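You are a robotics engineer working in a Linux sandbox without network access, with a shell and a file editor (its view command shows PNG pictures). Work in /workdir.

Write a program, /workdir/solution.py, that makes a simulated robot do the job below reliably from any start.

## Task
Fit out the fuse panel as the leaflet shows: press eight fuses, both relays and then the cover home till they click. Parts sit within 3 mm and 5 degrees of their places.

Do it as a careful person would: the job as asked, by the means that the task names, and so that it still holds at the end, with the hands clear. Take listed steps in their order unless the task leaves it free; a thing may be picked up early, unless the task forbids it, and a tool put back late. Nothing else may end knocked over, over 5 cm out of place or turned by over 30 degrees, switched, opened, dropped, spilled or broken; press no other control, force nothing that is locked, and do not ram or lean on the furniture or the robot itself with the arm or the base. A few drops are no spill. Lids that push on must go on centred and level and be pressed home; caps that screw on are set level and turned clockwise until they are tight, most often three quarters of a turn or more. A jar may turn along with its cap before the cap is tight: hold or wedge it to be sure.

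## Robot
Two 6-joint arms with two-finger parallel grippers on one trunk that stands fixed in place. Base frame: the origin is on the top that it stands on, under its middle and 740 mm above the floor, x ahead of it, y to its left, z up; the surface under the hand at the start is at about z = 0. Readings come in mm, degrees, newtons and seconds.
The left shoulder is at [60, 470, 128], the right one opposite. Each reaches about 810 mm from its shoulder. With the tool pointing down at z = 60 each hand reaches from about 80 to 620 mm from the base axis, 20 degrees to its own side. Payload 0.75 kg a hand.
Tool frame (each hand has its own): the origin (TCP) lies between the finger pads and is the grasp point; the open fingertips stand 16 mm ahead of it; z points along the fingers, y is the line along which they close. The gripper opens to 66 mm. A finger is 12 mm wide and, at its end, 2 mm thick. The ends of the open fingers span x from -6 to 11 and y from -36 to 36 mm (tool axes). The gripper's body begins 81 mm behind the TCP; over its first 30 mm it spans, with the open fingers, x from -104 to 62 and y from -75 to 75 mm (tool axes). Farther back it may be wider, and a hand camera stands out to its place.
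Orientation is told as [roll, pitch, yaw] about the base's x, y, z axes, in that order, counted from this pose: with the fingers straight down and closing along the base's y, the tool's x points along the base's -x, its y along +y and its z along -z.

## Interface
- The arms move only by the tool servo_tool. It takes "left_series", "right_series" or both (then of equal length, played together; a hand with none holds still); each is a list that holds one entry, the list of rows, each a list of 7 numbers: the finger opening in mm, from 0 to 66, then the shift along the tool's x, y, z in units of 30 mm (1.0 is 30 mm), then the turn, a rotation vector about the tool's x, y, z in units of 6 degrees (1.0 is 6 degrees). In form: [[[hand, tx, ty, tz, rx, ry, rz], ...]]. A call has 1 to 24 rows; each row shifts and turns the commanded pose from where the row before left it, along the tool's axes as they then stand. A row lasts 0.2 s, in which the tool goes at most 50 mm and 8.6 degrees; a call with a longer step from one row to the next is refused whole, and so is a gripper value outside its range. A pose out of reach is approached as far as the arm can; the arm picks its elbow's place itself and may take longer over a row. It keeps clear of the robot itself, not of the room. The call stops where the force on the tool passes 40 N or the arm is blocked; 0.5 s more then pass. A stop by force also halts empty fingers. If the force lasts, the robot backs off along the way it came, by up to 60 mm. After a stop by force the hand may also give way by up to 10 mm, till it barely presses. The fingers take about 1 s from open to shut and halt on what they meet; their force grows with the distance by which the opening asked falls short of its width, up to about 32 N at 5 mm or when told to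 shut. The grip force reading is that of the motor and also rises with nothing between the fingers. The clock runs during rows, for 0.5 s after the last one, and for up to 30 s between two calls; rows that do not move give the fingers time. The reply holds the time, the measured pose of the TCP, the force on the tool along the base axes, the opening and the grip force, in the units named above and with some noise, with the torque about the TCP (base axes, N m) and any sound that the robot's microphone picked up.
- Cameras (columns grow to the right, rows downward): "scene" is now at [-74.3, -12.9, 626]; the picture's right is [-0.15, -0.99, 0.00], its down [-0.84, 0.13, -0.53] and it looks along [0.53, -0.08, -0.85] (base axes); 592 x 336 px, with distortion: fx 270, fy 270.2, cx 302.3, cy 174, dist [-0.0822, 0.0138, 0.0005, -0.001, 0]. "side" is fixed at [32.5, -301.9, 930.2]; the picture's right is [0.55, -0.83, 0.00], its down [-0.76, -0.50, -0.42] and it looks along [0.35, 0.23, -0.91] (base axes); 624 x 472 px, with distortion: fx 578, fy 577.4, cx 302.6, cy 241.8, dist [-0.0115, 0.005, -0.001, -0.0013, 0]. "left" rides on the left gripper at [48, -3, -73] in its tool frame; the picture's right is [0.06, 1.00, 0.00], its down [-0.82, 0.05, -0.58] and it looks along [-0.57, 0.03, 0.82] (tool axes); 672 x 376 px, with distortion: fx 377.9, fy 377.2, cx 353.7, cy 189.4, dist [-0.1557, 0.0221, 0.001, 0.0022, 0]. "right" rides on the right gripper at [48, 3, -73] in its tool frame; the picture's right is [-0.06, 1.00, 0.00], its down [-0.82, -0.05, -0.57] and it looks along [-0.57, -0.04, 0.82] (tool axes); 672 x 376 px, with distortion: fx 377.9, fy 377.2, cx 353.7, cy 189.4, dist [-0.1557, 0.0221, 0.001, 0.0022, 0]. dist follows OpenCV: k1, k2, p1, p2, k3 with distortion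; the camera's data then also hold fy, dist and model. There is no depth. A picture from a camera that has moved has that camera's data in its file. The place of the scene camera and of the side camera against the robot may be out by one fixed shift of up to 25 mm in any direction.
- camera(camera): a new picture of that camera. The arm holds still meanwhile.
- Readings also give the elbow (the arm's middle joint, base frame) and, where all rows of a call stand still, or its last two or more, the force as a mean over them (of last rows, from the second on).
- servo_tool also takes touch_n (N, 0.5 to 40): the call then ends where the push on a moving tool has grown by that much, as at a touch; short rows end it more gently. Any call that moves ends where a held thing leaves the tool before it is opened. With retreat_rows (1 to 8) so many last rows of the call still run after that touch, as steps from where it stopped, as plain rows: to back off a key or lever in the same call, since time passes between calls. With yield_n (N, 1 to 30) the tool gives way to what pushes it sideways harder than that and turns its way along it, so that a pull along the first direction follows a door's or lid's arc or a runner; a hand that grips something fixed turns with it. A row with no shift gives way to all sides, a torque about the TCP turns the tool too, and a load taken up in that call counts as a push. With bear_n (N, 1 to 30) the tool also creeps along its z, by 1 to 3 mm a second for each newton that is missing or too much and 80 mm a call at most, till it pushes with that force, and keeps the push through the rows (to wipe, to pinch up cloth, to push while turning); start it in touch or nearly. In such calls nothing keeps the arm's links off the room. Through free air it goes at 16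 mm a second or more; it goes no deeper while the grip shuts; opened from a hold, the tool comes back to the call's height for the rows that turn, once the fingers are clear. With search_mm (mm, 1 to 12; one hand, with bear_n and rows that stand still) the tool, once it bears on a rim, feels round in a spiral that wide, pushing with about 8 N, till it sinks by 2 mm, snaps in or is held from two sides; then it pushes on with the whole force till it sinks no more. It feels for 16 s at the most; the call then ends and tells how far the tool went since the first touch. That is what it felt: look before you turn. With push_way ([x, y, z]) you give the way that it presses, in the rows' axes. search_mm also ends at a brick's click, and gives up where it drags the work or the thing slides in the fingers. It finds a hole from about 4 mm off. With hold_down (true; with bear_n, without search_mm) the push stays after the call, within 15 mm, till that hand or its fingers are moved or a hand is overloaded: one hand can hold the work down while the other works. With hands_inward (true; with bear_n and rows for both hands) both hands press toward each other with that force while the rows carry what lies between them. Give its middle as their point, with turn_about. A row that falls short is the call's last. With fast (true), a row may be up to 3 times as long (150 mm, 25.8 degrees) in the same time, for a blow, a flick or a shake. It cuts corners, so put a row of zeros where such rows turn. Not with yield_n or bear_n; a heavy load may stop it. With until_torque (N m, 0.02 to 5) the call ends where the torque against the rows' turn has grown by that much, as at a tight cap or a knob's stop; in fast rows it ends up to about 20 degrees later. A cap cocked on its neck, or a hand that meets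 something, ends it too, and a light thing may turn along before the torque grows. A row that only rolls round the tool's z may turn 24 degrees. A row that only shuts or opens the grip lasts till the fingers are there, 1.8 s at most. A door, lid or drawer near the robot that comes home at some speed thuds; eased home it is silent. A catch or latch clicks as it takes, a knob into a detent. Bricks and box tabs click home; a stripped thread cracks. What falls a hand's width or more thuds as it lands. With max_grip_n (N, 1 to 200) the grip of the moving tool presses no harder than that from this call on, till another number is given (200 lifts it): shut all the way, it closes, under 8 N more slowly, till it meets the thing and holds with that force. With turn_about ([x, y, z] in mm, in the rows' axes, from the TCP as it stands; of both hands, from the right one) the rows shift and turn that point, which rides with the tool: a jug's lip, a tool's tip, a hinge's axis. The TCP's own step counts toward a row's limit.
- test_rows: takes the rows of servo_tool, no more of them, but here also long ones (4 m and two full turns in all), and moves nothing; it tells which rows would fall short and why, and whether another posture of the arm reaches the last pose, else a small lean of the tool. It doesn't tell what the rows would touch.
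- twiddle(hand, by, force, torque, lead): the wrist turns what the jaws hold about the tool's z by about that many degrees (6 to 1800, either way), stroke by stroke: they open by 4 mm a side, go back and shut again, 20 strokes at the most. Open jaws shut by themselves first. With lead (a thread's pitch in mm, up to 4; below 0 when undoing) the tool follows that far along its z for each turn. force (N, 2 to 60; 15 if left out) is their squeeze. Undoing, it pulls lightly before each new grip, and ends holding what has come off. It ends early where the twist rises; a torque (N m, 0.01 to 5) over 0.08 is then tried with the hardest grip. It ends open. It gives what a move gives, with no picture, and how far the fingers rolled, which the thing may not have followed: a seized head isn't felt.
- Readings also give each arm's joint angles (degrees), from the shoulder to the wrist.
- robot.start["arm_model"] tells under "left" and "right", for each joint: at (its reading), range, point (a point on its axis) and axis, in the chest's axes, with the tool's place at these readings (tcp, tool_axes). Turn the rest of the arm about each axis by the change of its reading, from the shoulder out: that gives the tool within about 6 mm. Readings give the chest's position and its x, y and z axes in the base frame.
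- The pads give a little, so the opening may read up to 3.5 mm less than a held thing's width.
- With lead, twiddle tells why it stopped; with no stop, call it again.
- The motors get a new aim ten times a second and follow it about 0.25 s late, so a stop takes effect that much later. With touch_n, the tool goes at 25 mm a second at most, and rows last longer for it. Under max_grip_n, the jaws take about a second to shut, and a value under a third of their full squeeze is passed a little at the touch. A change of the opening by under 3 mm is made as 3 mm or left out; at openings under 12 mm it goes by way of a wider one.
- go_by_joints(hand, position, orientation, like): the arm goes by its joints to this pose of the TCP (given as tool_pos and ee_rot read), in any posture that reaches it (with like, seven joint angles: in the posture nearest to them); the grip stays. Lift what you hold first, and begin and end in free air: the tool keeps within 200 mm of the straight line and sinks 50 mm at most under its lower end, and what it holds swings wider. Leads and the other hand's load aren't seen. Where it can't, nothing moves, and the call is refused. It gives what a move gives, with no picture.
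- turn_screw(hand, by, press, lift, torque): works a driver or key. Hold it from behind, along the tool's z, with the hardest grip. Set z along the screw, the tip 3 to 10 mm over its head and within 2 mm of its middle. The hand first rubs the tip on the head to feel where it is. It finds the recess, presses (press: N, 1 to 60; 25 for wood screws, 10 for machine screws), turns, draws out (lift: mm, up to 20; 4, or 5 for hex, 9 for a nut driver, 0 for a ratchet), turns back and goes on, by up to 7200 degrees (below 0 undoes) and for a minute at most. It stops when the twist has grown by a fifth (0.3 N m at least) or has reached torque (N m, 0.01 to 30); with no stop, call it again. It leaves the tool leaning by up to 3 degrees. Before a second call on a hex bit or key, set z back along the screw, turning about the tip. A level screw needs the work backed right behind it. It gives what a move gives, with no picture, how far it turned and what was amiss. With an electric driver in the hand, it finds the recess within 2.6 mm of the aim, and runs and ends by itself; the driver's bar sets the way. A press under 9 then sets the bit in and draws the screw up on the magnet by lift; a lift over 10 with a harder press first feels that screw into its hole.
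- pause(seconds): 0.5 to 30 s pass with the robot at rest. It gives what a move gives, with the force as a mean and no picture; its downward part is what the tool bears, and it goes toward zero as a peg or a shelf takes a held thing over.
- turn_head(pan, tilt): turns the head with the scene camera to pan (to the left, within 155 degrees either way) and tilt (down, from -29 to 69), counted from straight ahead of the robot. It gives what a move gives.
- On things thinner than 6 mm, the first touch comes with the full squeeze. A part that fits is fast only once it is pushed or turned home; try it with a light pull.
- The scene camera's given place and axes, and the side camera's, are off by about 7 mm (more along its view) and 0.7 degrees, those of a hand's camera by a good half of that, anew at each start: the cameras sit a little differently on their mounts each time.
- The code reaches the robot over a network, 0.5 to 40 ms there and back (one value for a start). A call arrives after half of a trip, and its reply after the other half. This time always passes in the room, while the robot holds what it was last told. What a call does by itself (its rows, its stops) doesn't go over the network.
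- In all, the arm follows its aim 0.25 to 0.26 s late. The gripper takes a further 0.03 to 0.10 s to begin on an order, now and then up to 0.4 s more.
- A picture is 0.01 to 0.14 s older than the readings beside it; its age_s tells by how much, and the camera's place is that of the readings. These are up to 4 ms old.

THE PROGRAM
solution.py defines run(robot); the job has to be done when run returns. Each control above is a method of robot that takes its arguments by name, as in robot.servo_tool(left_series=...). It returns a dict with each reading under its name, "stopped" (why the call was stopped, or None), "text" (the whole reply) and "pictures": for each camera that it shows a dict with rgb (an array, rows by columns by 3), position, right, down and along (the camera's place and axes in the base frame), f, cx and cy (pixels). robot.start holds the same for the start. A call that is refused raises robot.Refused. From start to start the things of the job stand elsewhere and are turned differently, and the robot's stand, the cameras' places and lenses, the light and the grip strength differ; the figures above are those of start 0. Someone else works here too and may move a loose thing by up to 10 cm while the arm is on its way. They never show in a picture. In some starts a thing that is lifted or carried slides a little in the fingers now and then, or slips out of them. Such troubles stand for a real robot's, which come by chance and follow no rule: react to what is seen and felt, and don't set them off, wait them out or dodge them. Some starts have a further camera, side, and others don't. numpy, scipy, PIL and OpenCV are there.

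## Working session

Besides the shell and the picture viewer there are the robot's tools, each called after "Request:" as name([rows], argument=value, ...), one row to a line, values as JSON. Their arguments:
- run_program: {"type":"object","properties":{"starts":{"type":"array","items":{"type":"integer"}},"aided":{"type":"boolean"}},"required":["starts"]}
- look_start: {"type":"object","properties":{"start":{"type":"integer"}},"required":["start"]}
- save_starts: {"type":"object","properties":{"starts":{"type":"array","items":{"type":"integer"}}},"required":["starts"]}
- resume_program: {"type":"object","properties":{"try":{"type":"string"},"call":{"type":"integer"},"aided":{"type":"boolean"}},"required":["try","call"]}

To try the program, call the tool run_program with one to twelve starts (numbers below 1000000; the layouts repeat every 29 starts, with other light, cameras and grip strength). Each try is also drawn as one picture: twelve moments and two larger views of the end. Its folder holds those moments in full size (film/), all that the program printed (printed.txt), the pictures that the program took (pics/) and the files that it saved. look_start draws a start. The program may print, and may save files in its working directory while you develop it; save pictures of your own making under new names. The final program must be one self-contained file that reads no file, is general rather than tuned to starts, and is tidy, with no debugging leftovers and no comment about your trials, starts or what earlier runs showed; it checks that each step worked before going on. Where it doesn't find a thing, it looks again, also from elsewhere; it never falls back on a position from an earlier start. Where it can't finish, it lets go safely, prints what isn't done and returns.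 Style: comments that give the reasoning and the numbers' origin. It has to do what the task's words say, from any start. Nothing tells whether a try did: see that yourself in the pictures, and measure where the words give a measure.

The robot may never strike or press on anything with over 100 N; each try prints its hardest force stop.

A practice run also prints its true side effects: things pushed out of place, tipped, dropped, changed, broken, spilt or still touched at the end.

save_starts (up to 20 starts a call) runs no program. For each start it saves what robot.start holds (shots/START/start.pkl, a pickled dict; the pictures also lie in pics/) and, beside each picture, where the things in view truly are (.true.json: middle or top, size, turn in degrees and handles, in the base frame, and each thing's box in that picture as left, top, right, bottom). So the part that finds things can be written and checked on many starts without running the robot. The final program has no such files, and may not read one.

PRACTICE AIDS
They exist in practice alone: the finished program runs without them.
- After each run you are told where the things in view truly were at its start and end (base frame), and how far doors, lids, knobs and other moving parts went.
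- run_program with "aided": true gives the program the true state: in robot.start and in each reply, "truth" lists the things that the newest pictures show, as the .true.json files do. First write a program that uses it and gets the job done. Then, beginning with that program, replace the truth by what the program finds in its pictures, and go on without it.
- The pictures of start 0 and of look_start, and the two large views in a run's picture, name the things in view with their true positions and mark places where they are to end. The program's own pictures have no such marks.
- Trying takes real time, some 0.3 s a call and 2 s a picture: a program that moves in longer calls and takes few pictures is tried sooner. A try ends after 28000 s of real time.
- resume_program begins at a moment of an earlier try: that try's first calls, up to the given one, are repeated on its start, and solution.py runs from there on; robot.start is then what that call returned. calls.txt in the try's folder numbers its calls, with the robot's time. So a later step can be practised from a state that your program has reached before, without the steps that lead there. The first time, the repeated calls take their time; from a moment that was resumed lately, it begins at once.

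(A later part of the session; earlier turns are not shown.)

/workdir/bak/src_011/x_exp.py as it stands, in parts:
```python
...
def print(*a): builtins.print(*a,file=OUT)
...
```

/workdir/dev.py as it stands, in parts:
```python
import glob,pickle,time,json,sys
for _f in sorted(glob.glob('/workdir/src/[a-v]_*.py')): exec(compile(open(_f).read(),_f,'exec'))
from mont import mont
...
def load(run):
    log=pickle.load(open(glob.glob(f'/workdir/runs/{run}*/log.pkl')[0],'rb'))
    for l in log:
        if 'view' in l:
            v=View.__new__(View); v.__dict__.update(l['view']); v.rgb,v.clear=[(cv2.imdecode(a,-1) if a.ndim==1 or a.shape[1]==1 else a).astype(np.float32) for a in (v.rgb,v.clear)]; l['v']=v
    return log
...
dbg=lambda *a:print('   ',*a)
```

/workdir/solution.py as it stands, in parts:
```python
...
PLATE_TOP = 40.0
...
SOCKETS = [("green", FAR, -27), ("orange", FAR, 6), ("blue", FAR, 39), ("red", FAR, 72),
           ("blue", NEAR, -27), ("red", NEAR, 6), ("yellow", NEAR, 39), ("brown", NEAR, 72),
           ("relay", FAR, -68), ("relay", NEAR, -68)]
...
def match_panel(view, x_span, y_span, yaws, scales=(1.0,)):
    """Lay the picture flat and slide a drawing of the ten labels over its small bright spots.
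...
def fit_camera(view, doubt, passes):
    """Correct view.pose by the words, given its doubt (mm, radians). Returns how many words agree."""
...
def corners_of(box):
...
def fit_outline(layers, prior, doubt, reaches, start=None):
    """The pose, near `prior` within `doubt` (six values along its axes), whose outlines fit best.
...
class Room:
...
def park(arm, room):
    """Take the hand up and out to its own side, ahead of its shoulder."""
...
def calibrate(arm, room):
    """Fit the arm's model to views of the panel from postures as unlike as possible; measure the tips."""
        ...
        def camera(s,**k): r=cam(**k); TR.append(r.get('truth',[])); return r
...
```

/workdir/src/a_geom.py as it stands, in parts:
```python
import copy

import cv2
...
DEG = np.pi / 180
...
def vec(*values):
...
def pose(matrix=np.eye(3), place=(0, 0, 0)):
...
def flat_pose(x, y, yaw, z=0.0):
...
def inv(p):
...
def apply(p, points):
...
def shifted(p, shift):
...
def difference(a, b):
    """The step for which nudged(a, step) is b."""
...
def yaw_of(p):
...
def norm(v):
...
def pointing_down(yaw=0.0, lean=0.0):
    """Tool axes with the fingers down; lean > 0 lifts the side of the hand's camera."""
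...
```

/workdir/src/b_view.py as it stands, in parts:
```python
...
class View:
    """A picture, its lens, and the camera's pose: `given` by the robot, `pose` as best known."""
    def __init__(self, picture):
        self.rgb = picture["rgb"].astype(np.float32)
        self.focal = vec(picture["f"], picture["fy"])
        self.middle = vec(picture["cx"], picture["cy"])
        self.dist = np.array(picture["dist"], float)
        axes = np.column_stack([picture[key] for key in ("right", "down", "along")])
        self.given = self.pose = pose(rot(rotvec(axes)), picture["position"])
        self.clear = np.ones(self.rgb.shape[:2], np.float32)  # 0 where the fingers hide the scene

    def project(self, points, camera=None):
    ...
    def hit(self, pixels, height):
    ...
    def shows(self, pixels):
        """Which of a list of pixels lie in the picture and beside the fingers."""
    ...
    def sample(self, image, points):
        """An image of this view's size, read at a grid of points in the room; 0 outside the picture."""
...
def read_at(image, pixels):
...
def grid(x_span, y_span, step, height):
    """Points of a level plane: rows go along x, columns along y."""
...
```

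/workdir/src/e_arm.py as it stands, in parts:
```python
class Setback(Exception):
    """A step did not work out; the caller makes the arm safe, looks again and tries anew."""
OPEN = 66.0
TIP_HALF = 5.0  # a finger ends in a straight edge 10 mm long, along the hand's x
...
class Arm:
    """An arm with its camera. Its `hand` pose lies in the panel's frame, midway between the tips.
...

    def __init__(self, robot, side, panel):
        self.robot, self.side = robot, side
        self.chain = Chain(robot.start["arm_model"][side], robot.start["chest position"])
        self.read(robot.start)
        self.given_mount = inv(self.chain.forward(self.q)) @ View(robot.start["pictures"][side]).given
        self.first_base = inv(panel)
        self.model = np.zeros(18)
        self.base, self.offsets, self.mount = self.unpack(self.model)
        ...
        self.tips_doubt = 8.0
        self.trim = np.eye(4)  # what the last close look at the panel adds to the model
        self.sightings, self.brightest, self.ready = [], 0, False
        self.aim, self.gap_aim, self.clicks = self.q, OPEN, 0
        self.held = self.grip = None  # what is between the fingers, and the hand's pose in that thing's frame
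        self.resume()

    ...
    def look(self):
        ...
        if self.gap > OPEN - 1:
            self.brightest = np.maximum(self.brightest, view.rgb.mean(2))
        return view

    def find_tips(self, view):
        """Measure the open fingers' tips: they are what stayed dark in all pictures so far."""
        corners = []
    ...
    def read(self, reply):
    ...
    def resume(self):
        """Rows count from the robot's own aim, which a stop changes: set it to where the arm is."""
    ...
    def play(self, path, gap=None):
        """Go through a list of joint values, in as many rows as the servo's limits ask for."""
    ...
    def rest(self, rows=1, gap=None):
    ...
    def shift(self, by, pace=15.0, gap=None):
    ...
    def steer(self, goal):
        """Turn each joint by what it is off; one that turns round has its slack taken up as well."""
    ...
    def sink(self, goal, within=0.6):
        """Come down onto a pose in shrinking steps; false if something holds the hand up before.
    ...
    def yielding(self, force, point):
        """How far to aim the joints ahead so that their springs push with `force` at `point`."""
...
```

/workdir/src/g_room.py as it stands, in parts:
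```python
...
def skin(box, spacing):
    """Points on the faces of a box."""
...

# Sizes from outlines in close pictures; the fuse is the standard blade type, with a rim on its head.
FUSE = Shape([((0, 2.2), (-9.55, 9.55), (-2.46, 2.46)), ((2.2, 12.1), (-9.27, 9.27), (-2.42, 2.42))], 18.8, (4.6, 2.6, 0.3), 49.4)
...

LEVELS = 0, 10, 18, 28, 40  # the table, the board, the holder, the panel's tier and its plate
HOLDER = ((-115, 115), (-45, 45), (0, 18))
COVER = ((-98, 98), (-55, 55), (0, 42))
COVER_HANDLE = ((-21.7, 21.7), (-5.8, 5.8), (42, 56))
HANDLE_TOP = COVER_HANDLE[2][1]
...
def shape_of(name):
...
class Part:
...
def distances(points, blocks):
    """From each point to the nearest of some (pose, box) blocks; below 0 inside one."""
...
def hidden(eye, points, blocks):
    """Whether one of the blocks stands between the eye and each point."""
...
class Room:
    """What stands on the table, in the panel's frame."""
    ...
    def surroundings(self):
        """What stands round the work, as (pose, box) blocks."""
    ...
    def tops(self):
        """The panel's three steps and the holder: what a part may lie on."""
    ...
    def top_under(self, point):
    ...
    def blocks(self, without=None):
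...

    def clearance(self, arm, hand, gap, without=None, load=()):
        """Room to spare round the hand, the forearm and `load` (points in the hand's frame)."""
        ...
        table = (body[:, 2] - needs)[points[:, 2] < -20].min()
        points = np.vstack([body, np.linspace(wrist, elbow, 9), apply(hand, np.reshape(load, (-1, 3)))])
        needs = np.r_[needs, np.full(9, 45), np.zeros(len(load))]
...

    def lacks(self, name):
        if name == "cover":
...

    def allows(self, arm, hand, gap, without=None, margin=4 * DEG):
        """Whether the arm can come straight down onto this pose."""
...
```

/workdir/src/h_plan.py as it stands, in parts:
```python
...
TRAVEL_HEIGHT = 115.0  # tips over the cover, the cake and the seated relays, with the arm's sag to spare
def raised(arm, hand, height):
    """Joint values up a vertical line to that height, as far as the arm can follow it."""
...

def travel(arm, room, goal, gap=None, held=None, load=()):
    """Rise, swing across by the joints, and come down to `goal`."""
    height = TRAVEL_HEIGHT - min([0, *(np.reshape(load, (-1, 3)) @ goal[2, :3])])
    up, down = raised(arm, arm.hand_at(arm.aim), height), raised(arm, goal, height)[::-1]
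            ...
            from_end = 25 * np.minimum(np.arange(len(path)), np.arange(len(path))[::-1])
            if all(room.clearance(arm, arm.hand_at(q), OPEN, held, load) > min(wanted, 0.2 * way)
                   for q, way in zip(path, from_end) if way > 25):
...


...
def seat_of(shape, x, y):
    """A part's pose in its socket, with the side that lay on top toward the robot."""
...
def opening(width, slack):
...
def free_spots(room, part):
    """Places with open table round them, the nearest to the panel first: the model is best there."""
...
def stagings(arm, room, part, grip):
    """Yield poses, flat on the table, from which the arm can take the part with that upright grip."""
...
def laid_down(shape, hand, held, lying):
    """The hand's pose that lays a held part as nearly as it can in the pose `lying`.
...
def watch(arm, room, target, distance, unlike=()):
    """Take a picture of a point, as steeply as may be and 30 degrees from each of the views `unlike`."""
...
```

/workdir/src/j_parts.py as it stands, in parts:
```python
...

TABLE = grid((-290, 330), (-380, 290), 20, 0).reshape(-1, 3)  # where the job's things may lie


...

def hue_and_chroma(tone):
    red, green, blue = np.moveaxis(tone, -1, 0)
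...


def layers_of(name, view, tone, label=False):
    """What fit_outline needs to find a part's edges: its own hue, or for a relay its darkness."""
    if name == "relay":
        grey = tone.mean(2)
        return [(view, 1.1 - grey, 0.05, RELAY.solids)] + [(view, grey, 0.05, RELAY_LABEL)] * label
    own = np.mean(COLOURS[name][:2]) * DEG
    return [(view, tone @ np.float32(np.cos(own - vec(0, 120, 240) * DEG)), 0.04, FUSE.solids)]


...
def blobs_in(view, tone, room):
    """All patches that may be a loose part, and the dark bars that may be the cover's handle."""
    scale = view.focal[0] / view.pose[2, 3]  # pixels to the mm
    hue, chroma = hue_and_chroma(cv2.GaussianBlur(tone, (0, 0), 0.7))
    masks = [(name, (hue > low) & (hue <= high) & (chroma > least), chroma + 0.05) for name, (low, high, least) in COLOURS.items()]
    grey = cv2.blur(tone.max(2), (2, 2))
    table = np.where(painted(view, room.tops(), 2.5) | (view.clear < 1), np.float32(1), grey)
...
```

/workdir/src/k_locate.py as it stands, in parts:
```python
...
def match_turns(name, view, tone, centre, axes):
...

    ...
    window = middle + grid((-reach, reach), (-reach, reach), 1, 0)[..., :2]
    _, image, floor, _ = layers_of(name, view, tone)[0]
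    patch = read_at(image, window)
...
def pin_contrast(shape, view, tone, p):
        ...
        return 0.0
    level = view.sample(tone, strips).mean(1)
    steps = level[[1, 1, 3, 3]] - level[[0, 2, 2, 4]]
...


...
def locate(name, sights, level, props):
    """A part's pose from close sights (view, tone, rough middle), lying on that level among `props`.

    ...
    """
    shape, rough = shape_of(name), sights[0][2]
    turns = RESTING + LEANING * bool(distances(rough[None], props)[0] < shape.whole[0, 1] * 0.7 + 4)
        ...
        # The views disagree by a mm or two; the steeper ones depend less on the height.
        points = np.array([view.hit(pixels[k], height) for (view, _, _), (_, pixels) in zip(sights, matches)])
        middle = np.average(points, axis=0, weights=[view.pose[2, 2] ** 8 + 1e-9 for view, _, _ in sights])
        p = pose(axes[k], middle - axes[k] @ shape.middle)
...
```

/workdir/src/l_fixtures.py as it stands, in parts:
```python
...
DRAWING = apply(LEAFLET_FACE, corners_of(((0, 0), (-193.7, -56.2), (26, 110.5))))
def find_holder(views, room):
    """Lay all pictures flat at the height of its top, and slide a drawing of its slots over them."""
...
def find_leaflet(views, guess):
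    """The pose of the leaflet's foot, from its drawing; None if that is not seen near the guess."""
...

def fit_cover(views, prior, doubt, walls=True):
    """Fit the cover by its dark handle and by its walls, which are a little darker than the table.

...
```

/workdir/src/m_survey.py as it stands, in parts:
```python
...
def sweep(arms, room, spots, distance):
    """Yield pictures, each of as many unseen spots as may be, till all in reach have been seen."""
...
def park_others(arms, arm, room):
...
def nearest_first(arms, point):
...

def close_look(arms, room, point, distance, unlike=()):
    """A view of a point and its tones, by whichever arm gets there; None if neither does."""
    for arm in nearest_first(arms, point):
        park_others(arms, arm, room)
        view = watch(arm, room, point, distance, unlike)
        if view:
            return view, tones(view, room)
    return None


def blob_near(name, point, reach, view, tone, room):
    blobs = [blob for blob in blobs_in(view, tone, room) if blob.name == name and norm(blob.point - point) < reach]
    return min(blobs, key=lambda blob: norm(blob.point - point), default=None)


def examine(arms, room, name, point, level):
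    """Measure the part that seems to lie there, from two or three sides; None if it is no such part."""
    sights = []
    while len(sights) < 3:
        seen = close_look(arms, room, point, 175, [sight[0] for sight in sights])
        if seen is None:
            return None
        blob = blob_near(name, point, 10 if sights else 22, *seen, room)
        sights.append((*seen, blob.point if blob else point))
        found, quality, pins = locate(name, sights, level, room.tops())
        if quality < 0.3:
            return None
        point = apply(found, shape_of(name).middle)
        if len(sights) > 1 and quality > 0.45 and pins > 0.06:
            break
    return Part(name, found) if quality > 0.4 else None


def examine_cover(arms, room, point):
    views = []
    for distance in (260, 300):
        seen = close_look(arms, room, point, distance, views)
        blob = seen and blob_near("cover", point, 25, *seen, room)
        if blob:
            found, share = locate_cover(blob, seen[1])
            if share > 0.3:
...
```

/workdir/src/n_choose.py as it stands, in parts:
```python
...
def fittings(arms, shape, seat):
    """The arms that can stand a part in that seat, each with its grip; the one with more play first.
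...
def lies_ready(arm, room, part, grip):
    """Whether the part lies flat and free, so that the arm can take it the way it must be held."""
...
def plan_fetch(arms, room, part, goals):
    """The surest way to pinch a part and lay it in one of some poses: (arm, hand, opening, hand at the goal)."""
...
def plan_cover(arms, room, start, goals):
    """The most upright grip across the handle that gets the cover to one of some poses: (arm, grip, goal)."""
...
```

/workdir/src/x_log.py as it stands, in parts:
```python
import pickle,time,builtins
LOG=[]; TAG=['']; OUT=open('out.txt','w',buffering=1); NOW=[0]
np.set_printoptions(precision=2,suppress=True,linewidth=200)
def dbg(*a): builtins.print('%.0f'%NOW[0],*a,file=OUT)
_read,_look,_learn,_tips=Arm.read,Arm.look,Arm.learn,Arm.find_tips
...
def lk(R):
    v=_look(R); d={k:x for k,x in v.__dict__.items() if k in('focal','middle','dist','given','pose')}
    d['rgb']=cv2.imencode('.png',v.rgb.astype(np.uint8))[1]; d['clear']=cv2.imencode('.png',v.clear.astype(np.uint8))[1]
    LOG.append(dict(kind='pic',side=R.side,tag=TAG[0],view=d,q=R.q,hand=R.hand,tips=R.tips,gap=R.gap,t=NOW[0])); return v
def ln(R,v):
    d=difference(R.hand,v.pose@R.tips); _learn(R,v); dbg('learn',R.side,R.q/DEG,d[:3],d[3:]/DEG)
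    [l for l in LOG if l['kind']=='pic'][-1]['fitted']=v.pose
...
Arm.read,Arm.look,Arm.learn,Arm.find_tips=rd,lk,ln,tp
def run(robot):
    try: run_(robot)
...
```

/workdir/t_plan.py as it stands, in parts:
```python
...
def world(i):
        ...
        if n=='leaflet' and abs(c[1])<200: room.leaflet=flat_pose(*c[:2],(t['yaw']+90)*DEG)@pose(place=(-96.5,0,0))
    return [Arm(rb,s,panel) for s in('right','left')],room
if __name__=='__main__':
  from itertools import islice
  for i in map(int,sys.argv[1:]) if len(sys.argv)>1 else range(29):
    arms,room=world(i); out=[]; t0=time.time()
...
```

```bash
cd /workdir && python3 - <<'E'
import re
def rd(f): return open('/workdir/src/'+f).read()
def wr(f,s): open('/workdir/src/'+f,'w').write(s)
def sub(f,a,b):
    s=rd(f); assert a in s,(f,a); wr(f,s.replace(a,b))
# the tone becomes a part of the view
sub('b_view.py','''        self.clear = np.ones(''','''        self.tone = None  # the picture in units of the bare table's colour
        self.clear = np.ones(''')
s=rd('j_parts.py'); a=s.index('TABLE = grid'); b=s.index('def hue_and_chroma'); wr('j_parts.py',s[:a].rstrip()+'\n\n\n'+s[b:])
sub('g_room.py','LEVELS = 0,','TABLE = grid((-290, 330), (-380, 290), 20, 0).reshape(-1, 3)  # where the job\'s things may lie\nLEVELS = 0,')
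sub('g_room.py','''    def lacks(self''','''    def table_colour(self, view):
        """The colour of the bare table in a view; None if too little of it shows."""
        bare = TABLE[(distances(TABLE, self.blocks()) > 8) & ~hidden(view.pose[:3, 3], TABLE + Z, self.blocks())]
        pixels = view.project(bare)
        pixels = pixels[view.shows(pixels)]
        return np.percentile(read_at(view.rgb, pixels[None])[0], 60, axis=0) + 1 if len(pixels) > 8 else None

    def lacks(self''')
sub('e_arm.py','''    def __init__(self, robot, side, panel):
        self.robot, self.side = robot, side''','''    def __init__(self, robot, side, room):
        self.robot, self.side, self.room = robot, side, room''')
sub('e_arm.py','self.first_base = inv(panel)','self.first_base = room.robot_base')
sub('e_arm.py','''        self.sightings, self.brightest, self.ready = [], 0, False
''','''        self.sightings, self.brightest, self.grey, self.ready = [], 0, 128, False
''')
sub('e_arm.py','''        self.held = self.grip = None  # what is between the fingers, and the hand's pose in that thing's frame
''','''        self.held, self.load = None, np.zeros((0, 3))  # the thing in the fingers, and points on it in the hand's frame
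''')
sub('e_arm.py','''            self.brightest = np.maximum(self.brightest, view.rgb.mean(2))
''','''            self.brightest = np.maximum(self.brightest, view.rgb.mean(2))
        colour = self.room.table_colour(view)
        self.grey = self.grey if colour is None else colour
        view.tone = view.rgb / np.float32(self.grey)
''')
for f in ('j_parts.py','k_locate.py','l_fixtures.py','m_survey.py'):
    s=rd(f)
    s=s.replace('view, tone, ','view, ').replace('(view, tone)','(view)').replace('def layers_of(name, view, label','def layers_of(name, view, label').replace('layers_of(name, view, tone)','layers_of(name, view)')
    wr(f,s)
sub('j_parts.py','grey = tone.mean(2)','grey = view.tone.mean(2)'); sub('j_parts.py','(view, tone @','(view, view.tone @')
sub('j_parts.py','GaussianBlur(tone,','GaussianBlur(view.tone,'); sub('j_parts.py','cv2.blur(tone.max','cv2.blur(view.tone.max')
sub('k_locate.py','view.sample(tone,','view.sample(view.tone,'); sub('k_locate.py','sights[0][2]','sights[0][1]'); sub('k_locate.py','(view, _, _), (_, pixels)','(view, _), (_, pixels)'); sub('k_locate.py','for view, _, _ in sights','for view, _ in sights')
s=rd('l_fixtures.py'); s=s[:s.index('def fit_cover')]+'''def fit_cover(view, prior, doubt, walls=True):
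    """Fit the cover by its dark handle and by its walls, which are a little darker than the table.

    Returns the pose and the shares of the handle's and of the walls' outline that were found.
    """
    dark = 1.3 - cv2.GaussianBlur(view.tone.mean(2), (0, 0), 0.7)
    layers = [(view, dark, 0.05, [corners_of(COVER_HANDLE)]), (view, dark, 0.025, [corners_of(COVER)])]
    return fit_outline(layers[:1 + walls], prior, doubt, (10, 7, 4, 2))


def locate_cover(blob):
    """The cover's pose from a view of its handle, and how well the walls bear it out."""
    rim = blob.view.hit(blob.rim, HANDLE_TOP - 3)[:, :2]
    middle, (length, width), angle = cv2.minAreaRect(np.float32(rim))
    doubt = vec(4, 4, 0.5, 0.2 * DEG, 0.2 * DEG, 8 * DEG)
    rough, _ = fit_cover(blob.view, flat_pose(*middle, (angle + 90 * (width > length)) * DEG), doubt, walls=False)
    found, shares = fit_cover(blob.view, rough, doubt)
    return flat_pose(*found[:2, 3], yaw_of(found)), min(shares)
'''; wr('l_fixtures.py',s)
s=rd('m_survey.py'); s=s[:s.index('def close_look')]+'''def close_look(arms, room, point, distance, unlike=()):
    """A view of a point by whichever arm gets there; None if neither does."""
    for arm in nearest_first(arms, point):
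        park_others(arms, arm, room)
        view = watch(arm, room, point, distance, unlike)
        if view:
            return view
    return None


def blob_near(view, room, name, point, reach):
    blobs = [blob for blob in blobs_in(view, room) if blob.name == name and norm(blob.point - point) < reach]
    return min(blobs, key=lambda blob: norm(blob.point - point), default=None)


def examine(arms, room, name, point, level, view=None):
    """Measure the part that seems to lie there, from up to three sides; None if it is no such part.

    A close view that is already at hand may be enough, if it leaves no doubt.
    """
    sights, enough = [], 1 if view else 2
    while len(sights) < 3:
        view = view or close_look(arms, room, point, 175, [seen for seen, _ in sights])
        if view is None:
            return None
        blob = blob_near(view, room, name, point, 10 if sights else 22)
        sights.append((view, blob.point if blob else point))
        found, quality, pins = locate(name, sights, level, room.tops())
        dbg('  examine', name, len(sights), blob is not None, apply(found, shape_of(name).middle), found[2, :3], round(quality, 2), round(pins, 2))  #D
        if quality < 0.3 and len(sights) > 2 - enough:
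            return None
        point, view = apply(found, shape_of(name).middle) if quality > 0.3 else point, None
        if len(sights) >= enough and quality > 0.6 - 0.05 * len(sights) and pins > 0.12 / len(sights):
            break
    return Part(name, found) if quality > 0.4 else None


def examine_cover(arms, room, point):
    views = []
    for distance in (260, 300):
        view = close_look(arms, room, point, distance, views)
        blob = view and blob_near(view, room, "cover", point, 25)
        if blob:
            found, share = locate_cover(blob)
            dbg('  cover', found[:2, 3], yaw_of(found) / DEG, share)  #D
            if share > 0.3:
                return found
        views += [view] if view else []
    return None


def candidates_in(views, room):
    """Patches that may be something that is lacking: the cover's handle first, then the likeliest."""
    rated = []
    for blob in (blob for view in views for blob in blobs_in(view, room) if room.lacks(blob.name)):
        if blob.name == "cover":
            rated.append((blob, locate_cover(blob)[1] - 0.2))
        else:
            _, quality, pins = locate(blob.name, [(blob.view, blob.point)], blob.level, room.tops())
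            rated.append((blob, quality + min(pins, 0.3) + 0.1 * blob.sharp - 0.45))

    def promise(candidate):
        blob, merit = candidate
        alike = [m for other, m in rated if other.name == blob.name and norm(other.point - blob.point) < 15]
        dud = any(norm(blob.point - place) < 15 for place in room.duds)
        return blob.name == "cover", not dud, np.mean(alike) * min(len(alike), 3) ** 0.5 + 0.01 * merit

    return [blob for blob, merit in sorted(rated, key=promise, reverse=True) if merit > -0.1]


def search(arms, room, middle, radius, distance):
    """Look over the table round a point for all that is lacking, and put what is found in the room."""
    spots = TABLE[norm((TABLE - middle)[:, :2]) < radius]
    spots = spots + np.outer([room.top_under(spot) + 4 for spot in spots], Z)
    spots = spots[distances(spots, room.surroundings()) > 3]
    if room.lacks("cover"):
        spots = np.vstack([spots, spots[::3] * vec(1, 1, 0) + Z * HANDLE_TOP])
    views = list(sweep(arms, room, spots, distance))
    dbg('search', middle, radius, len(views))  #D
    if room.holder is None:
        room.holder = find_holder(views, room)
        dbg('holder', None if room.holder is None else room.holder[:2, 3])  #D
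    tried = [(part.name, part.middle) for part in room.parts]
    for blob in candidates_in(views, room):
        if not room.lacks(blob.name) or any(name == blob.name and norm(blob.point - place) < 14 for name, place in tried):
            continue
        if blob.name == "cover":
            room.cover = found = examine_cover(arms, room, blob.point)
        elif room.cover is not None and hidden(blob.view.pose[:3, 3], blob.point[None], [(room.cover, COVER_HANDLE)])[0]:
            continue
        else:
            found = examine(arms, room, blob.name, blob.point, blob.level)
            if found and all(norm(found.middle - part.middle) > 4 for part in room.parts):
                room.parts.append(found)
                tried.append((found.name, found.middle))
        tried.append((blob.name, blob.point))
        if found is None:
            room.duds.append(blob.point)
'''; wr('m_survey.py',s)
sub('h_plan.py','def travel(arm, room, goal, gap=None, held=None, load=()):','def travel(arm, room, goal, gap=None):')
sub('h_plan.py','min([0, *(np.reshape(load, (-1, 3)) @ goal[2, :3])])','min([0, *(arm.load @ goal[2, :3])])')
sub('h_plan.py','OPEN, held, load)','OPEN, arm.held, arm.load)')
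sub('g_room.py','''without=None, load=()):''','''without=None, load=np.zeros((0, 3))):''')
sub('g_room.py','apply(hand, np.reshape(load, (-1, 3)))','apply(hand, load)')
s=open('/workdir/t_plan.py').read().replace('Arm(rb,s,panel)','Arm(rb,s,room)'); open('/workdir/t_plan.py','w').write(s)
sub('a_geom.py','import copy\n','from itertools import islice\n')
E
cat > src/o_handle.py <<'E'

# ---------------------------------------------------------------- handling a part

# How far a part may be from where it is expected: shifts and turns along the room's or the hand's axes.
LYING = vec(4, 4, 1.0, 0.5 * DEG, 0.5 * DEG, 5 * DEG)
IN_HAND = vec(2, 0.7, 2, 1.5 * DEG, 5 * DEG, 1.5 * DEG)


class Missing(Setback):
    """The thing is not where it was, or not as it was: it has to be looked for."""


def refit(part, view, axes, doubt, reaches=(16, 12, 6, 3, 2)):
    """Correct a part's pose by its outline, with `doubt` along some axes; false if it does not fit."""
    frame = pose(axes, part.middle)
    local = inv(frame) @ part.pose
    sight = part.middle - view.pose[:3, 3]
    layers = layers_of(part.name, view, label=sight @ part.pose[:3, 0] > 0.7 * norm(sight))
    layers = [(*layer, [apply(local, solid) for solid in solids]) for *layer, solids in layers]
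    found, shares = fit_outline(layers, frame, doubt, reaches)
    dbg('  refit', TAG[0], np.round(shares, 2), difference(frame, found) / np.repeat((1, DEG), 3)); note(part=found @ local, name=part.name)  #D
    if max(shares) > 0.45:
        part.pose = found @ local
    return max(shares) > 0.45


def come_down_on(arm, room, part, grip, gap, height):
    """Look once more from `height` over the part, then sink the open fingers round it."""
    travel(arm, room, shifted(part.pose @ grip, Z * height), gap)
    level = part.pose[2, 3]
    if not refit(part, arm.look(), np.eye(3), LYING):
        raise Missing("the part is no longer there")
    part.pose[2, 3] = level
    arm.sink(part.pose @ grip)
    dbg('  sunk', arm.hand[:3, 3] - (part.pose @ grip)[:3, 3], arm.force)  #D
    if arm.hand[2, 3] > (part.pose @ grip)[2, 3] + 3:
        raise Missing("the fingers landed on something")


def grasp(arm, thing, points):
    arm.rest(1, 0)
    dbg('  gap', arm.gap)  #D
    if arm.gap < 1.5:
        raise Missing("the fingers shut on nothing")
    arm.held, arm.load = thing, apply(inv(arm.hand), points)


def let_go(arm, gap, rise):
    arm.held, arm.load = None, np.zeros((0, 3))
    arm.rest(1, gap)
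    arm.shift(Z * rise)


def lay_down(arms, arm, room, put, gap):
    """Put the held part on the table, and measure how it has come to lie."""
    part = arm.held
    travel(arm, room, shifted(put, Z * 12))
    arm.sink(put, 1.5)
    point = apply(arm.hand, arm.load.mean(0)) * vec(1, 1, 0) + Z * part.shape.half[2]
    part.pose = shifted(part.pose, point - part.middle)
    let_go(arm, gap, 65)
    found = examine(arms, room, part.name, point, 0, arm.look())
    if found is None:
        raise Missing("the part is not where it was laid")
    part.pose = found.pose


def fetch(arms, room, part, arm, hand, gap, put):
    """Pinch a part as it lies, and lay it where it can be taken properly."""
    park_others(arms, arm, room)
    TAG[0] = 'pick'  #D
    come_down_on(arm, room, part, inv(part.pose) @ hand, gap, 45)
    grasp(arm, part, apply(part.pose, corners_of(part.shape.whole)))
    TAG[0] = 'put'  #D
    lay_down(arms, arm, room, put, gap)


def grip_on(arm, part, grip, view):
    """The hand's pose in the held part's frame, as the view shows it; None if the part is not seen."""
    hand = view.pose @ arm.tips
    part.pose = hand @ inv(grip)
    if not refit(part, view, hand[:3, :3], IN_HAND, (12, 8, 4, 2)):
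        return None
    return inv(part.pose) @ hand


def take(arm, room, part, grip):
    """Take a lying part by the sides of its head. Returns the grip as it has turned out."""
    TAG[0] = 'take'  #D
    come_down_on(arm, room, part, grip, part.shape.take_gap, 22)
    TAG[0] = 't0'; refit(Part(part.name, part.pose), arm.look(), np.eye(3), LYING)  #D
    lying = inv(arm.hand) @ part.pose
    grasp(arm, part, apply(part.pose, corners_of(part.shape.whole)))
    if abs(arm.gap - 2 * part.shape.half[1] + 1) > 2:
        raise Setback("the part lies askew in the fingers")
    # The fingers have centred the part and turned it square.
    squared = pose(grip[:3, :3].T, lying[:3, 3] * vec(1, 0, 1))
    arm.shift(Z * 50)
    TAG[0] = 'lift'  #D
    found = grip_on(arm, part, inv(squared), arm.look())
    dbg('  grip', grip[:3, 3], None if found is None else found[:3, 3])  #D
    if found is None:
        raise Setback("the part does not sit in the fingers as it should")
    return found


def fix_by_words(arm):
    """Take a picture over the panel and let its words put the last touch to the arm's model."""
    view = arm.look()
    before = view.pose
    agree = fit_camera(view, (1.5, 0.4 * DEG), (False, False))
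    if agree < 3:
        view.pose = before
        agree = fit_camera(view, (4, 1.0 * DEG), (True, True, False, False))
    dbg('  fix', agree, difference(before @ arm.tips, view.pose @ arm.tips) / np.repeat((1, DEG), 3)); note(fitted=view.pose)  #D
    if agree < 2:
        view.pose = before
    arm.trim = view.pose @ inv(before) @ arm.trim
    return view


def press(arm, point, most):
    """Push straight down at a point, 3 N harder each time, till something clicks; then ease off."""
    start, spring, clicks = arm.aim, arm.yielding(-Z, point), arm.clicks
    for force in range(3, most + 1, 3):
        arm.play([start + spring * force])
        dbg('  press', force, arm.hand[:3, 3], arm.force, arm.gap)  #D
        if arm.clicks > clicks or norm(arm.force) > 33:  # the robot stops by itself at 40 N
            break
    arm.play([start])
    return arm.clicks > clicks


def insert(arm, room, part, grip, seat):
    """Stand the held part in its socket and press it. Returns whether it clicked.

    If the pins do not find their slots, the part is still in the hand and a Setback is raised.
    """
    entry = PLATE_TOP + part.shape.whole[0, 1] - part.shape.seated  # this high over its seat the pins meet the plate
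    TAG[0] = 'ins'  #D
    travel(arm, room, shifted(seat @ grip, Z * (entry + 12)))
    clicks = arm.clicks
    for attempt in range(4):
        for height in (entry + 7, entry + 2):
            arm.sink(shifted(seat @ grip, Z * height))
            found = grip_on(arm, part, grip, fix_by_words(arm))
            grip = grip if found is None else found
        for height in np.arange(entry, -1, -2):
            arm.steer(shifted(seat @ grip, Z * height))
            proud = (arm.hand @ inv(grip))[2, 3] - part.shape.seated
            dbg('  down', round(height, 1), (arm.hand @ inv(grip) @ pose(place=X * part.shape.whole[0, 1]))[:2, 3] - seat[:2, 3], round(proud, 1), arm.force)  #D
            if proud - height > 2.5:
                break
        # Pins that have missed stand on a ledge 2.7 mm under the plate's top.
        if arm.clicks > clicks or proud < entry - 4.2:
            return arm.clicks > clicks or press(arm, seat[:3, 3], 24)
        if press(arm, seat[:3, 3], 12):
            return True
        if (arm.hand @ inv(grip))[2, 3] - part.shape.seated < entry - 4.2:
            return press(arm, seat[:3, 3], 24)
        dbg('  MISSED', attempt); arm.look()  #D
        arm.shift(Z * 25)
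    raise Setback("the pins do not find their slots")


def poke(arms, room, part):
    """Press a part that stands in its socket home with the shut fingertips. Returns whether it clicked."""
    top = part.pose[:3, 3]
    TAG[0] = 'poke'  #D
    for lean, yaw, arm in ((lean, yaw, arm) for lean in (0, 12, 24) for yaw in (90, -90) for arm in arms):
        axes = pointing_down(yaw * DEG, lean * DEG)  # the tips' edge lies along the part's head
        hand = pose(axes, top + Z * (4 + TIP_HALF * np.sin(lean * DEG)))
        if room.allows(arm, hand, 0, part):
            park_others(arms, arm, room)
            travel(arm, room, shifted(hand, Z * 20), 0)
            arm.sink(shifted(hand, Z * 8))
            fix_by_words(arm)
            clicks = arm.clicks
            arm.sink(shifted(hand, -Z * 3))
            clicked = arm.clicks > clicks or press(arm, top, 27)
            arm.shift(Z * 45)
            arm.trim = np.eye(4)
            return clicked
    return False
E
cat > src/p_cover.py <<'E'

# ---------------------------------------------------------------- the cover

COVER_SKIN = skin(COVER, 25)


def take_cover(arms, arm, room, grip):
    """Take the cover by its handle. Returns the grip as it has turned out."""
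    park_others(arms, arm, room)
    TAG[0] = 'cover'  #D
    for height in (60, 12):
        if height == 60:
            travel(arm, room, shifted(room.cover @ grip, Z * height), OPEN)
        else:
            arm.sink(shifted(room.cover @ grip, Z * height))
        found, shares = fit_cover(arm.look(), room.cover, vec(4, 4, 2, 0.3 * DEG, 0.3 * DEG, 2 * DEG))
        dbg('  cover fit', np.round(shares, 2), difference(room.cover, found) / np.repeat((1, DEG), 3)); note(cover=found)  #D
        if shares[0] < 0.4:
            raise Missing("the cover is no longer there")
        room.cover = flat_pose(*found[:2, 3], yaw_of(found), found[2, 3])
    arm.rest(1, COVER_GAP)
    arm.sink(room.cover @ grip)
    dbg('  sunk', arm.hand[:3, 3] - (room.cover @ grip)[:3, 3], arm.force)  #D
    grasp(arm, COVER, apply(room.cover, COVER_SKIN))
    grip = inv(room.cover) @ arm.hand
    arm.shift(Z * 30)
    found, shares = fit_cover(arm.look(), arm.hand @ inv(grip), vec(2, 2, 1.5, 1.5 * DEG, 3 * DEG, 2 * DEG))
    dbg('  cover held', np.round(shares, 2), difference(arm.hand @ inv(grip), found) / np.repeat((1, DEG), 3)); note(cover=found)  #D
    if shares[0] < 0.4:
        raise Setback("the cover does not hang in the fingers as it should")
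    return inv(found) @ arm.hand


def fit_on(arm, room, grip, seat):
    """Lower the held cover round the plate and press it. Returns whether it clicked."""
    TAG[0] = 'fit'  #D
    entry = PLATE_TOP - seat[2, 3]
    travel(arm, room, shifted(seat @ grip, Z * (entry + 40)))
    clicks = arm.clicks
    for height in (entry + 28, entry + 10, entry + 3):  # the relays stand 21 mm over the plate
        arm.sink(shifted(seat @ grip, Z * height))
        view = fix_by_words(arm)
        found, shares = fit_cover(view, arm.hand @ inv(grip), vec(2, 0.3, 1, 0.3 * DEG, 2 * DEG, 0.2 * DEG), walls=False)  #D
        dbg('  cover held', np.round(shares, 2), difference(arm.hand @ inv(grip), found) / np.repeat((1, DEG), 3)); note(cover=arm.hand @ inv(grip))  #D
    for height in np.arange(entry, -1, -2):
        arm.steer(shifted(seat @ grip, Z * height))
        proud = (arm.hand @ inv(grip))[2, 3] - seat[2, 3]
        dbg('  down', height, difference(seat, arm.hand @ inv(grip)) / np.repeat((1, DEG), 3), arm.force)  #D
        if proud - height > 2.5:
            break
    clicked = arm.clicks > clicks or press(arm, apply(seat, Z * COVER[2][1]), 30)
    arm.look(); note(cover=arm.hand @ inv(grip))  #D
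    return clicked
E
cat > src/q_job.py <<'E'

# ---------------------------------------------------------------- the job

class Job:
    def __init__(self, robot):
        self.robot = robot
        self.room = Room(self.find_panel())
        self.all_arms = [Arm(robot, side, self.room) for side in ("right", "left")]
        self.arms = []  # those that are calibrated
        self.last_seen = {}  # where to look first for a thing that has gone missing

    def find_panel(self):
        picture = self.robot.start["pictures"]["scene"]
        for pan, tilt in ((0, 58), (-25, 52), (25, 52), (0, 45)):
            score, panel, _ = match_panel(View(picture), (150, 550), (-350, 350), np.arange(-30, 31, 3) * DEG)
            if score > 0.6:
                return panel
            self.robot.turn_head(pan=pan, tilt=tilt)
            picture = self.robot.camera(camera="scene")["pictures"]["scene"]
        raise Setback("the panel was not found")

    def get_ready(self):
        room = self.room
        TAG[0] = 'cal'  #D
        for arm in reversed(self.all_arms):
            park_others(self.all_arms, arm, room)
            calibrate(arm, room)
            self.arms.insert(0, arm)
        TAG[0] = 'leaflet'  #D
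        views = []
        for _ in range(2):
            views.append(close_look(self.arms, room, apply(room.leaflet, DRAWING).mean(0) + 30 * X, 300, views))
            found = views[-1] and find_leaflet(views, room.leaflet)
            dbg('leaflet', None if found is None else (found[:2, 3], yaw_of(found) / DEG))  #D
            if found is not None:
                room.leaflet = found
                break

    def find(self, name):
        """Make sure that all things of that name are known: look where it was last, then everywhere."""
        TAG[0] = 'search'  #D
        near = [(self.last_seen.pop(name), 130, 260)] if name in self.last_seen else []
        for middle, radius, distance in near + [(np.zeros(3), 900, 300), (np.zeros(3), 900, 240)]:
            if self.room.lacks(name) or self.room.holder is None:
                search(self.arms, self.room, middle, radius, distance)

    def forget(self, thing, place):
        if thing is COVER:
            self.room.cover, self.last_seen["cover"] = None, place
        elif thing in self.room.parts:
            self.room.parts.remove(thing)
            self.last_seen[thing.name] = place

    def make_safe(self):
        """After a setback: lift the hands clear, and lay down what they still hold."""
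        for arm in self.arms:
            arm.trim = np.eye(4)
            if arm.held is not None and arm.gap < 1.5:
                self.forget(arm.held, arm.hand[:3, 3])
                arm.held, arm.load = None, np.zeros((0, 3))
            if arm.hand[2, 3] < TRAVEL_HEIGHT:
                arm.shift(Z * 45, gap=0 if arm.held is not None else max(arm.gap + 6, arm.gap_aim))
            arm.resume()
            if arm.held is not None and arm.held is not COVER:
                part, hand = arm.held, arm.hand
                part.pose = hand @ arm.in_hand
                gap = opening(arm.gap, 5)
                puts = (laid_down(part.shape, hand, part.pose, flat_pose(*spot[:2], heading))
                        for spot in free_spots(self.room, part) for heading in np.arange(0, 360, 30) * DEG)
                lay_down(self.arms, arm, self.room, next(put for put in puts if self.room.allows(arm, put, gap, part)), gap)

    def bring(self, name, ways):
        """Fetch a part of that name till one lies ready for one of the ways to take it: (part, arm, grip)."""
        room = self.room
        for _ in range(4):
            parts = sorted((part for part in room.parts if part.name == name and not part.home), key=lambda part: part.failures)
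            for part in parts:
                for arm, grip in ways:
                    if lies_ready(arm, room, part, grip):
                        return part, arm, grip
            for part, (arm, grip) in ((part, way) for way in ways for part in parts):
                plan = plan_fetch(nearest_first(self.arms, part.middle), room, part, list(islice(stagings(arm, room, part, grip), 40)))
                if plan:
                    break
            else:
                raise Setback("no way to pick the part up")
            self.current = part
            dbg('fetch', name, part.middle, plan[0].side, 'gap', round(plan[2], 1), 'lean', round(np.arcsin(plan[1][2, 0]) / DEG), '->', plan[3][:3, 3])  #D
            fetch(self.arms, room, part, *plan)
        raise Setback("the part does not come to lie as it should")

    def fill(self, name, x, y):
        room, seat = self.room, seat_of(shape_of(name), x, y)
        self.find(name)
        part, arm, grip = self.bring(name, fittings(self.arms, shape_of(name), seat))
        self.current = part
        dbg('take', name, part.middle, arm.side, round(np.arcsin(-grip[2, 0]) / DEG))  #D
        park_others(self.arms, arm, room)
        grip = take(arm, room, part, grip)
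        arm.in_hand = inv(grip)
        clicked = insert(arm, room, part, grip, seat)
        let_go(arm, opening(2 * part.shape.half[1], 3), 45)
        arm.trim, part.pose = np.eye(4), seat
        TAG[0] = 'up'; refit(Part(name, seat), arm.look(), np.eye(3), LYING)  #D
        part.home = clicked or poke(self.arms, room, part)
        dbg('RESULT', name, x, y, clicked, part.home)  #D
        part.home = True  #D

    def close(self):
        room = self.room
        self.find("cover")
        self.current = COVER
        arm, grip, seat = plan_cover(self.arms[::-1], room, room.cover, COVER_SEATS)
        dbg('cover', arm.side, round(np.arcsin(grip[2, 0]) / DEG))  #D
        grip = take_cover(self.arms, arm, room, grip)
        clicked = fit_on(arm, room, grip, seat)
        let_go(arm, COVER_GAP, 60)
        arm.trim, room.cover = np.eye(4), seat
        dbg('RESULT cover', clicked); arm.look()  #D

    def persist(self, step, *args):
        for _ in range(4):
            self.current = None
            try:
                return step(*args)
            except Setback as setback:
                print("Setback:", setback)
                dbg('SETBACK', repr(setback))  #D
                if isinstance(setback, Missing):
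                    self.forget(self.current, self.room.cover[:3, 3] if self.current is COVER else self.current.middle)
                self.make_safe()


def run(robot):
    job = Job(robot)
    job.get_ready()
    for socket in SOCKETS:
        job.persist(job.fill, *socket)
    job.persist(job.close)
    for arm in job.arms:
        park(arm, job.room)
E
python3 - <<'E'
f='/workdir/src/o_handle.py'; s=open(f).read()
s=s.replace('''def grasp(arm, thing, points):''','''def grasp(arm, thing, p, points):''').replace('''    arm.held, arm.load = thing, apply(inv(arm.hand), points)''','''    arm.held, arm.in_hand = thing, inv(arm.hand) @ p
    arm.load = apply(arm.in_hand, points)''').replace('grasp(arm, part, apply(part.pose, corners_of(part.shape.whole)))','grasp(arm, part, part.pose, corners_of(part.shape.whole))')
open(f,'w').write(s)
f='/workdir/src/p_cover.py'; s=open(f).read().replace('grasp(arm, COVER, apply(room.cover, COVER_SKIN))','grasp(arm, COVER, room.cover, COVER_SKIN)'); open(f,'w').write(s)
f='/workdir/src/x_log.py'; s=open(f).read()
s=s[:s.index('def run(robot)')]+'''def note(**k): [l for l in LOG if l['kind']=='pic'][-1].update(k)
_run=run
def run(robot):
    try: _run(robot)
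    except Exception:
        import traceback; dbg(traceback.format_exc()); raise
    finally: pickle.dump(LOG,open('log.pkl','wb')); dbg('END cpu',round(time.process_time()))
'''
s=s.replace("d['rgb']=cv2.imencode('.png',v.rgb.astype(np.uint8))[1];","d['grey']=R.grey; d['rgb']=cv2.imencode('.png',v.rgb.astype(np.uint8))[1];")
s=s.replace("_learn(R,v); dbg('learn',R.side,R.q/DEG,d[:3],d[3:]/DEG)","_learn(R,v)")
open(f,'w').write(s)
f='/workdir/dev.py'; s=open(f).read()
s=s.replace("; l['v']=v","; l['v']=v; v.tone=v.rgb/np.float32(v.__dict__.get('grey',128))")+"TAG=['']\ndef note(**k): pass\n"
open(f,'w').write(s)
E
./build.sh x_log.py; grep -n "tone" solution.py | head -40; du -sh runs; df -h . | tail -1
```

```text
106:        self.tone = None  # the picture in units of the bare table's colour
407:        view.tone = view.rgb / np.float32(self.grey)
964:def hue_and_chroma(tone):
965:    red, green, blue = np.moveaxis(tone, -1, 0)
966:    return np.arctan2(0.866 * (green - blue), red - (green + blue) / 2) / DEG, np.ptp(tone, axis=-1)
972:        grey = view.tone.mean(2)
975:    return [(view, view.tone @ np.float32(np.cos(own - vec(0, 120, 240) * DEG)), 0.04, FUSE.solids)]
1016:    hue, chroma = hue_and_chroma(cv2.GaussianBlur(view.tone, (0, 0), 0.7))
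1018:    grey = cv2.blur(view.tone.max(2), (2, 2))
1100:    level = view.sample(view.tone, strips).mean(1)
1196:    dark = 1.3 - cv2.GaussianBlur(view.tone.mean(2), (0, 0), 0.7)
1022M	runs
/dev/vda        252G  3.1G   79G   4% /
```

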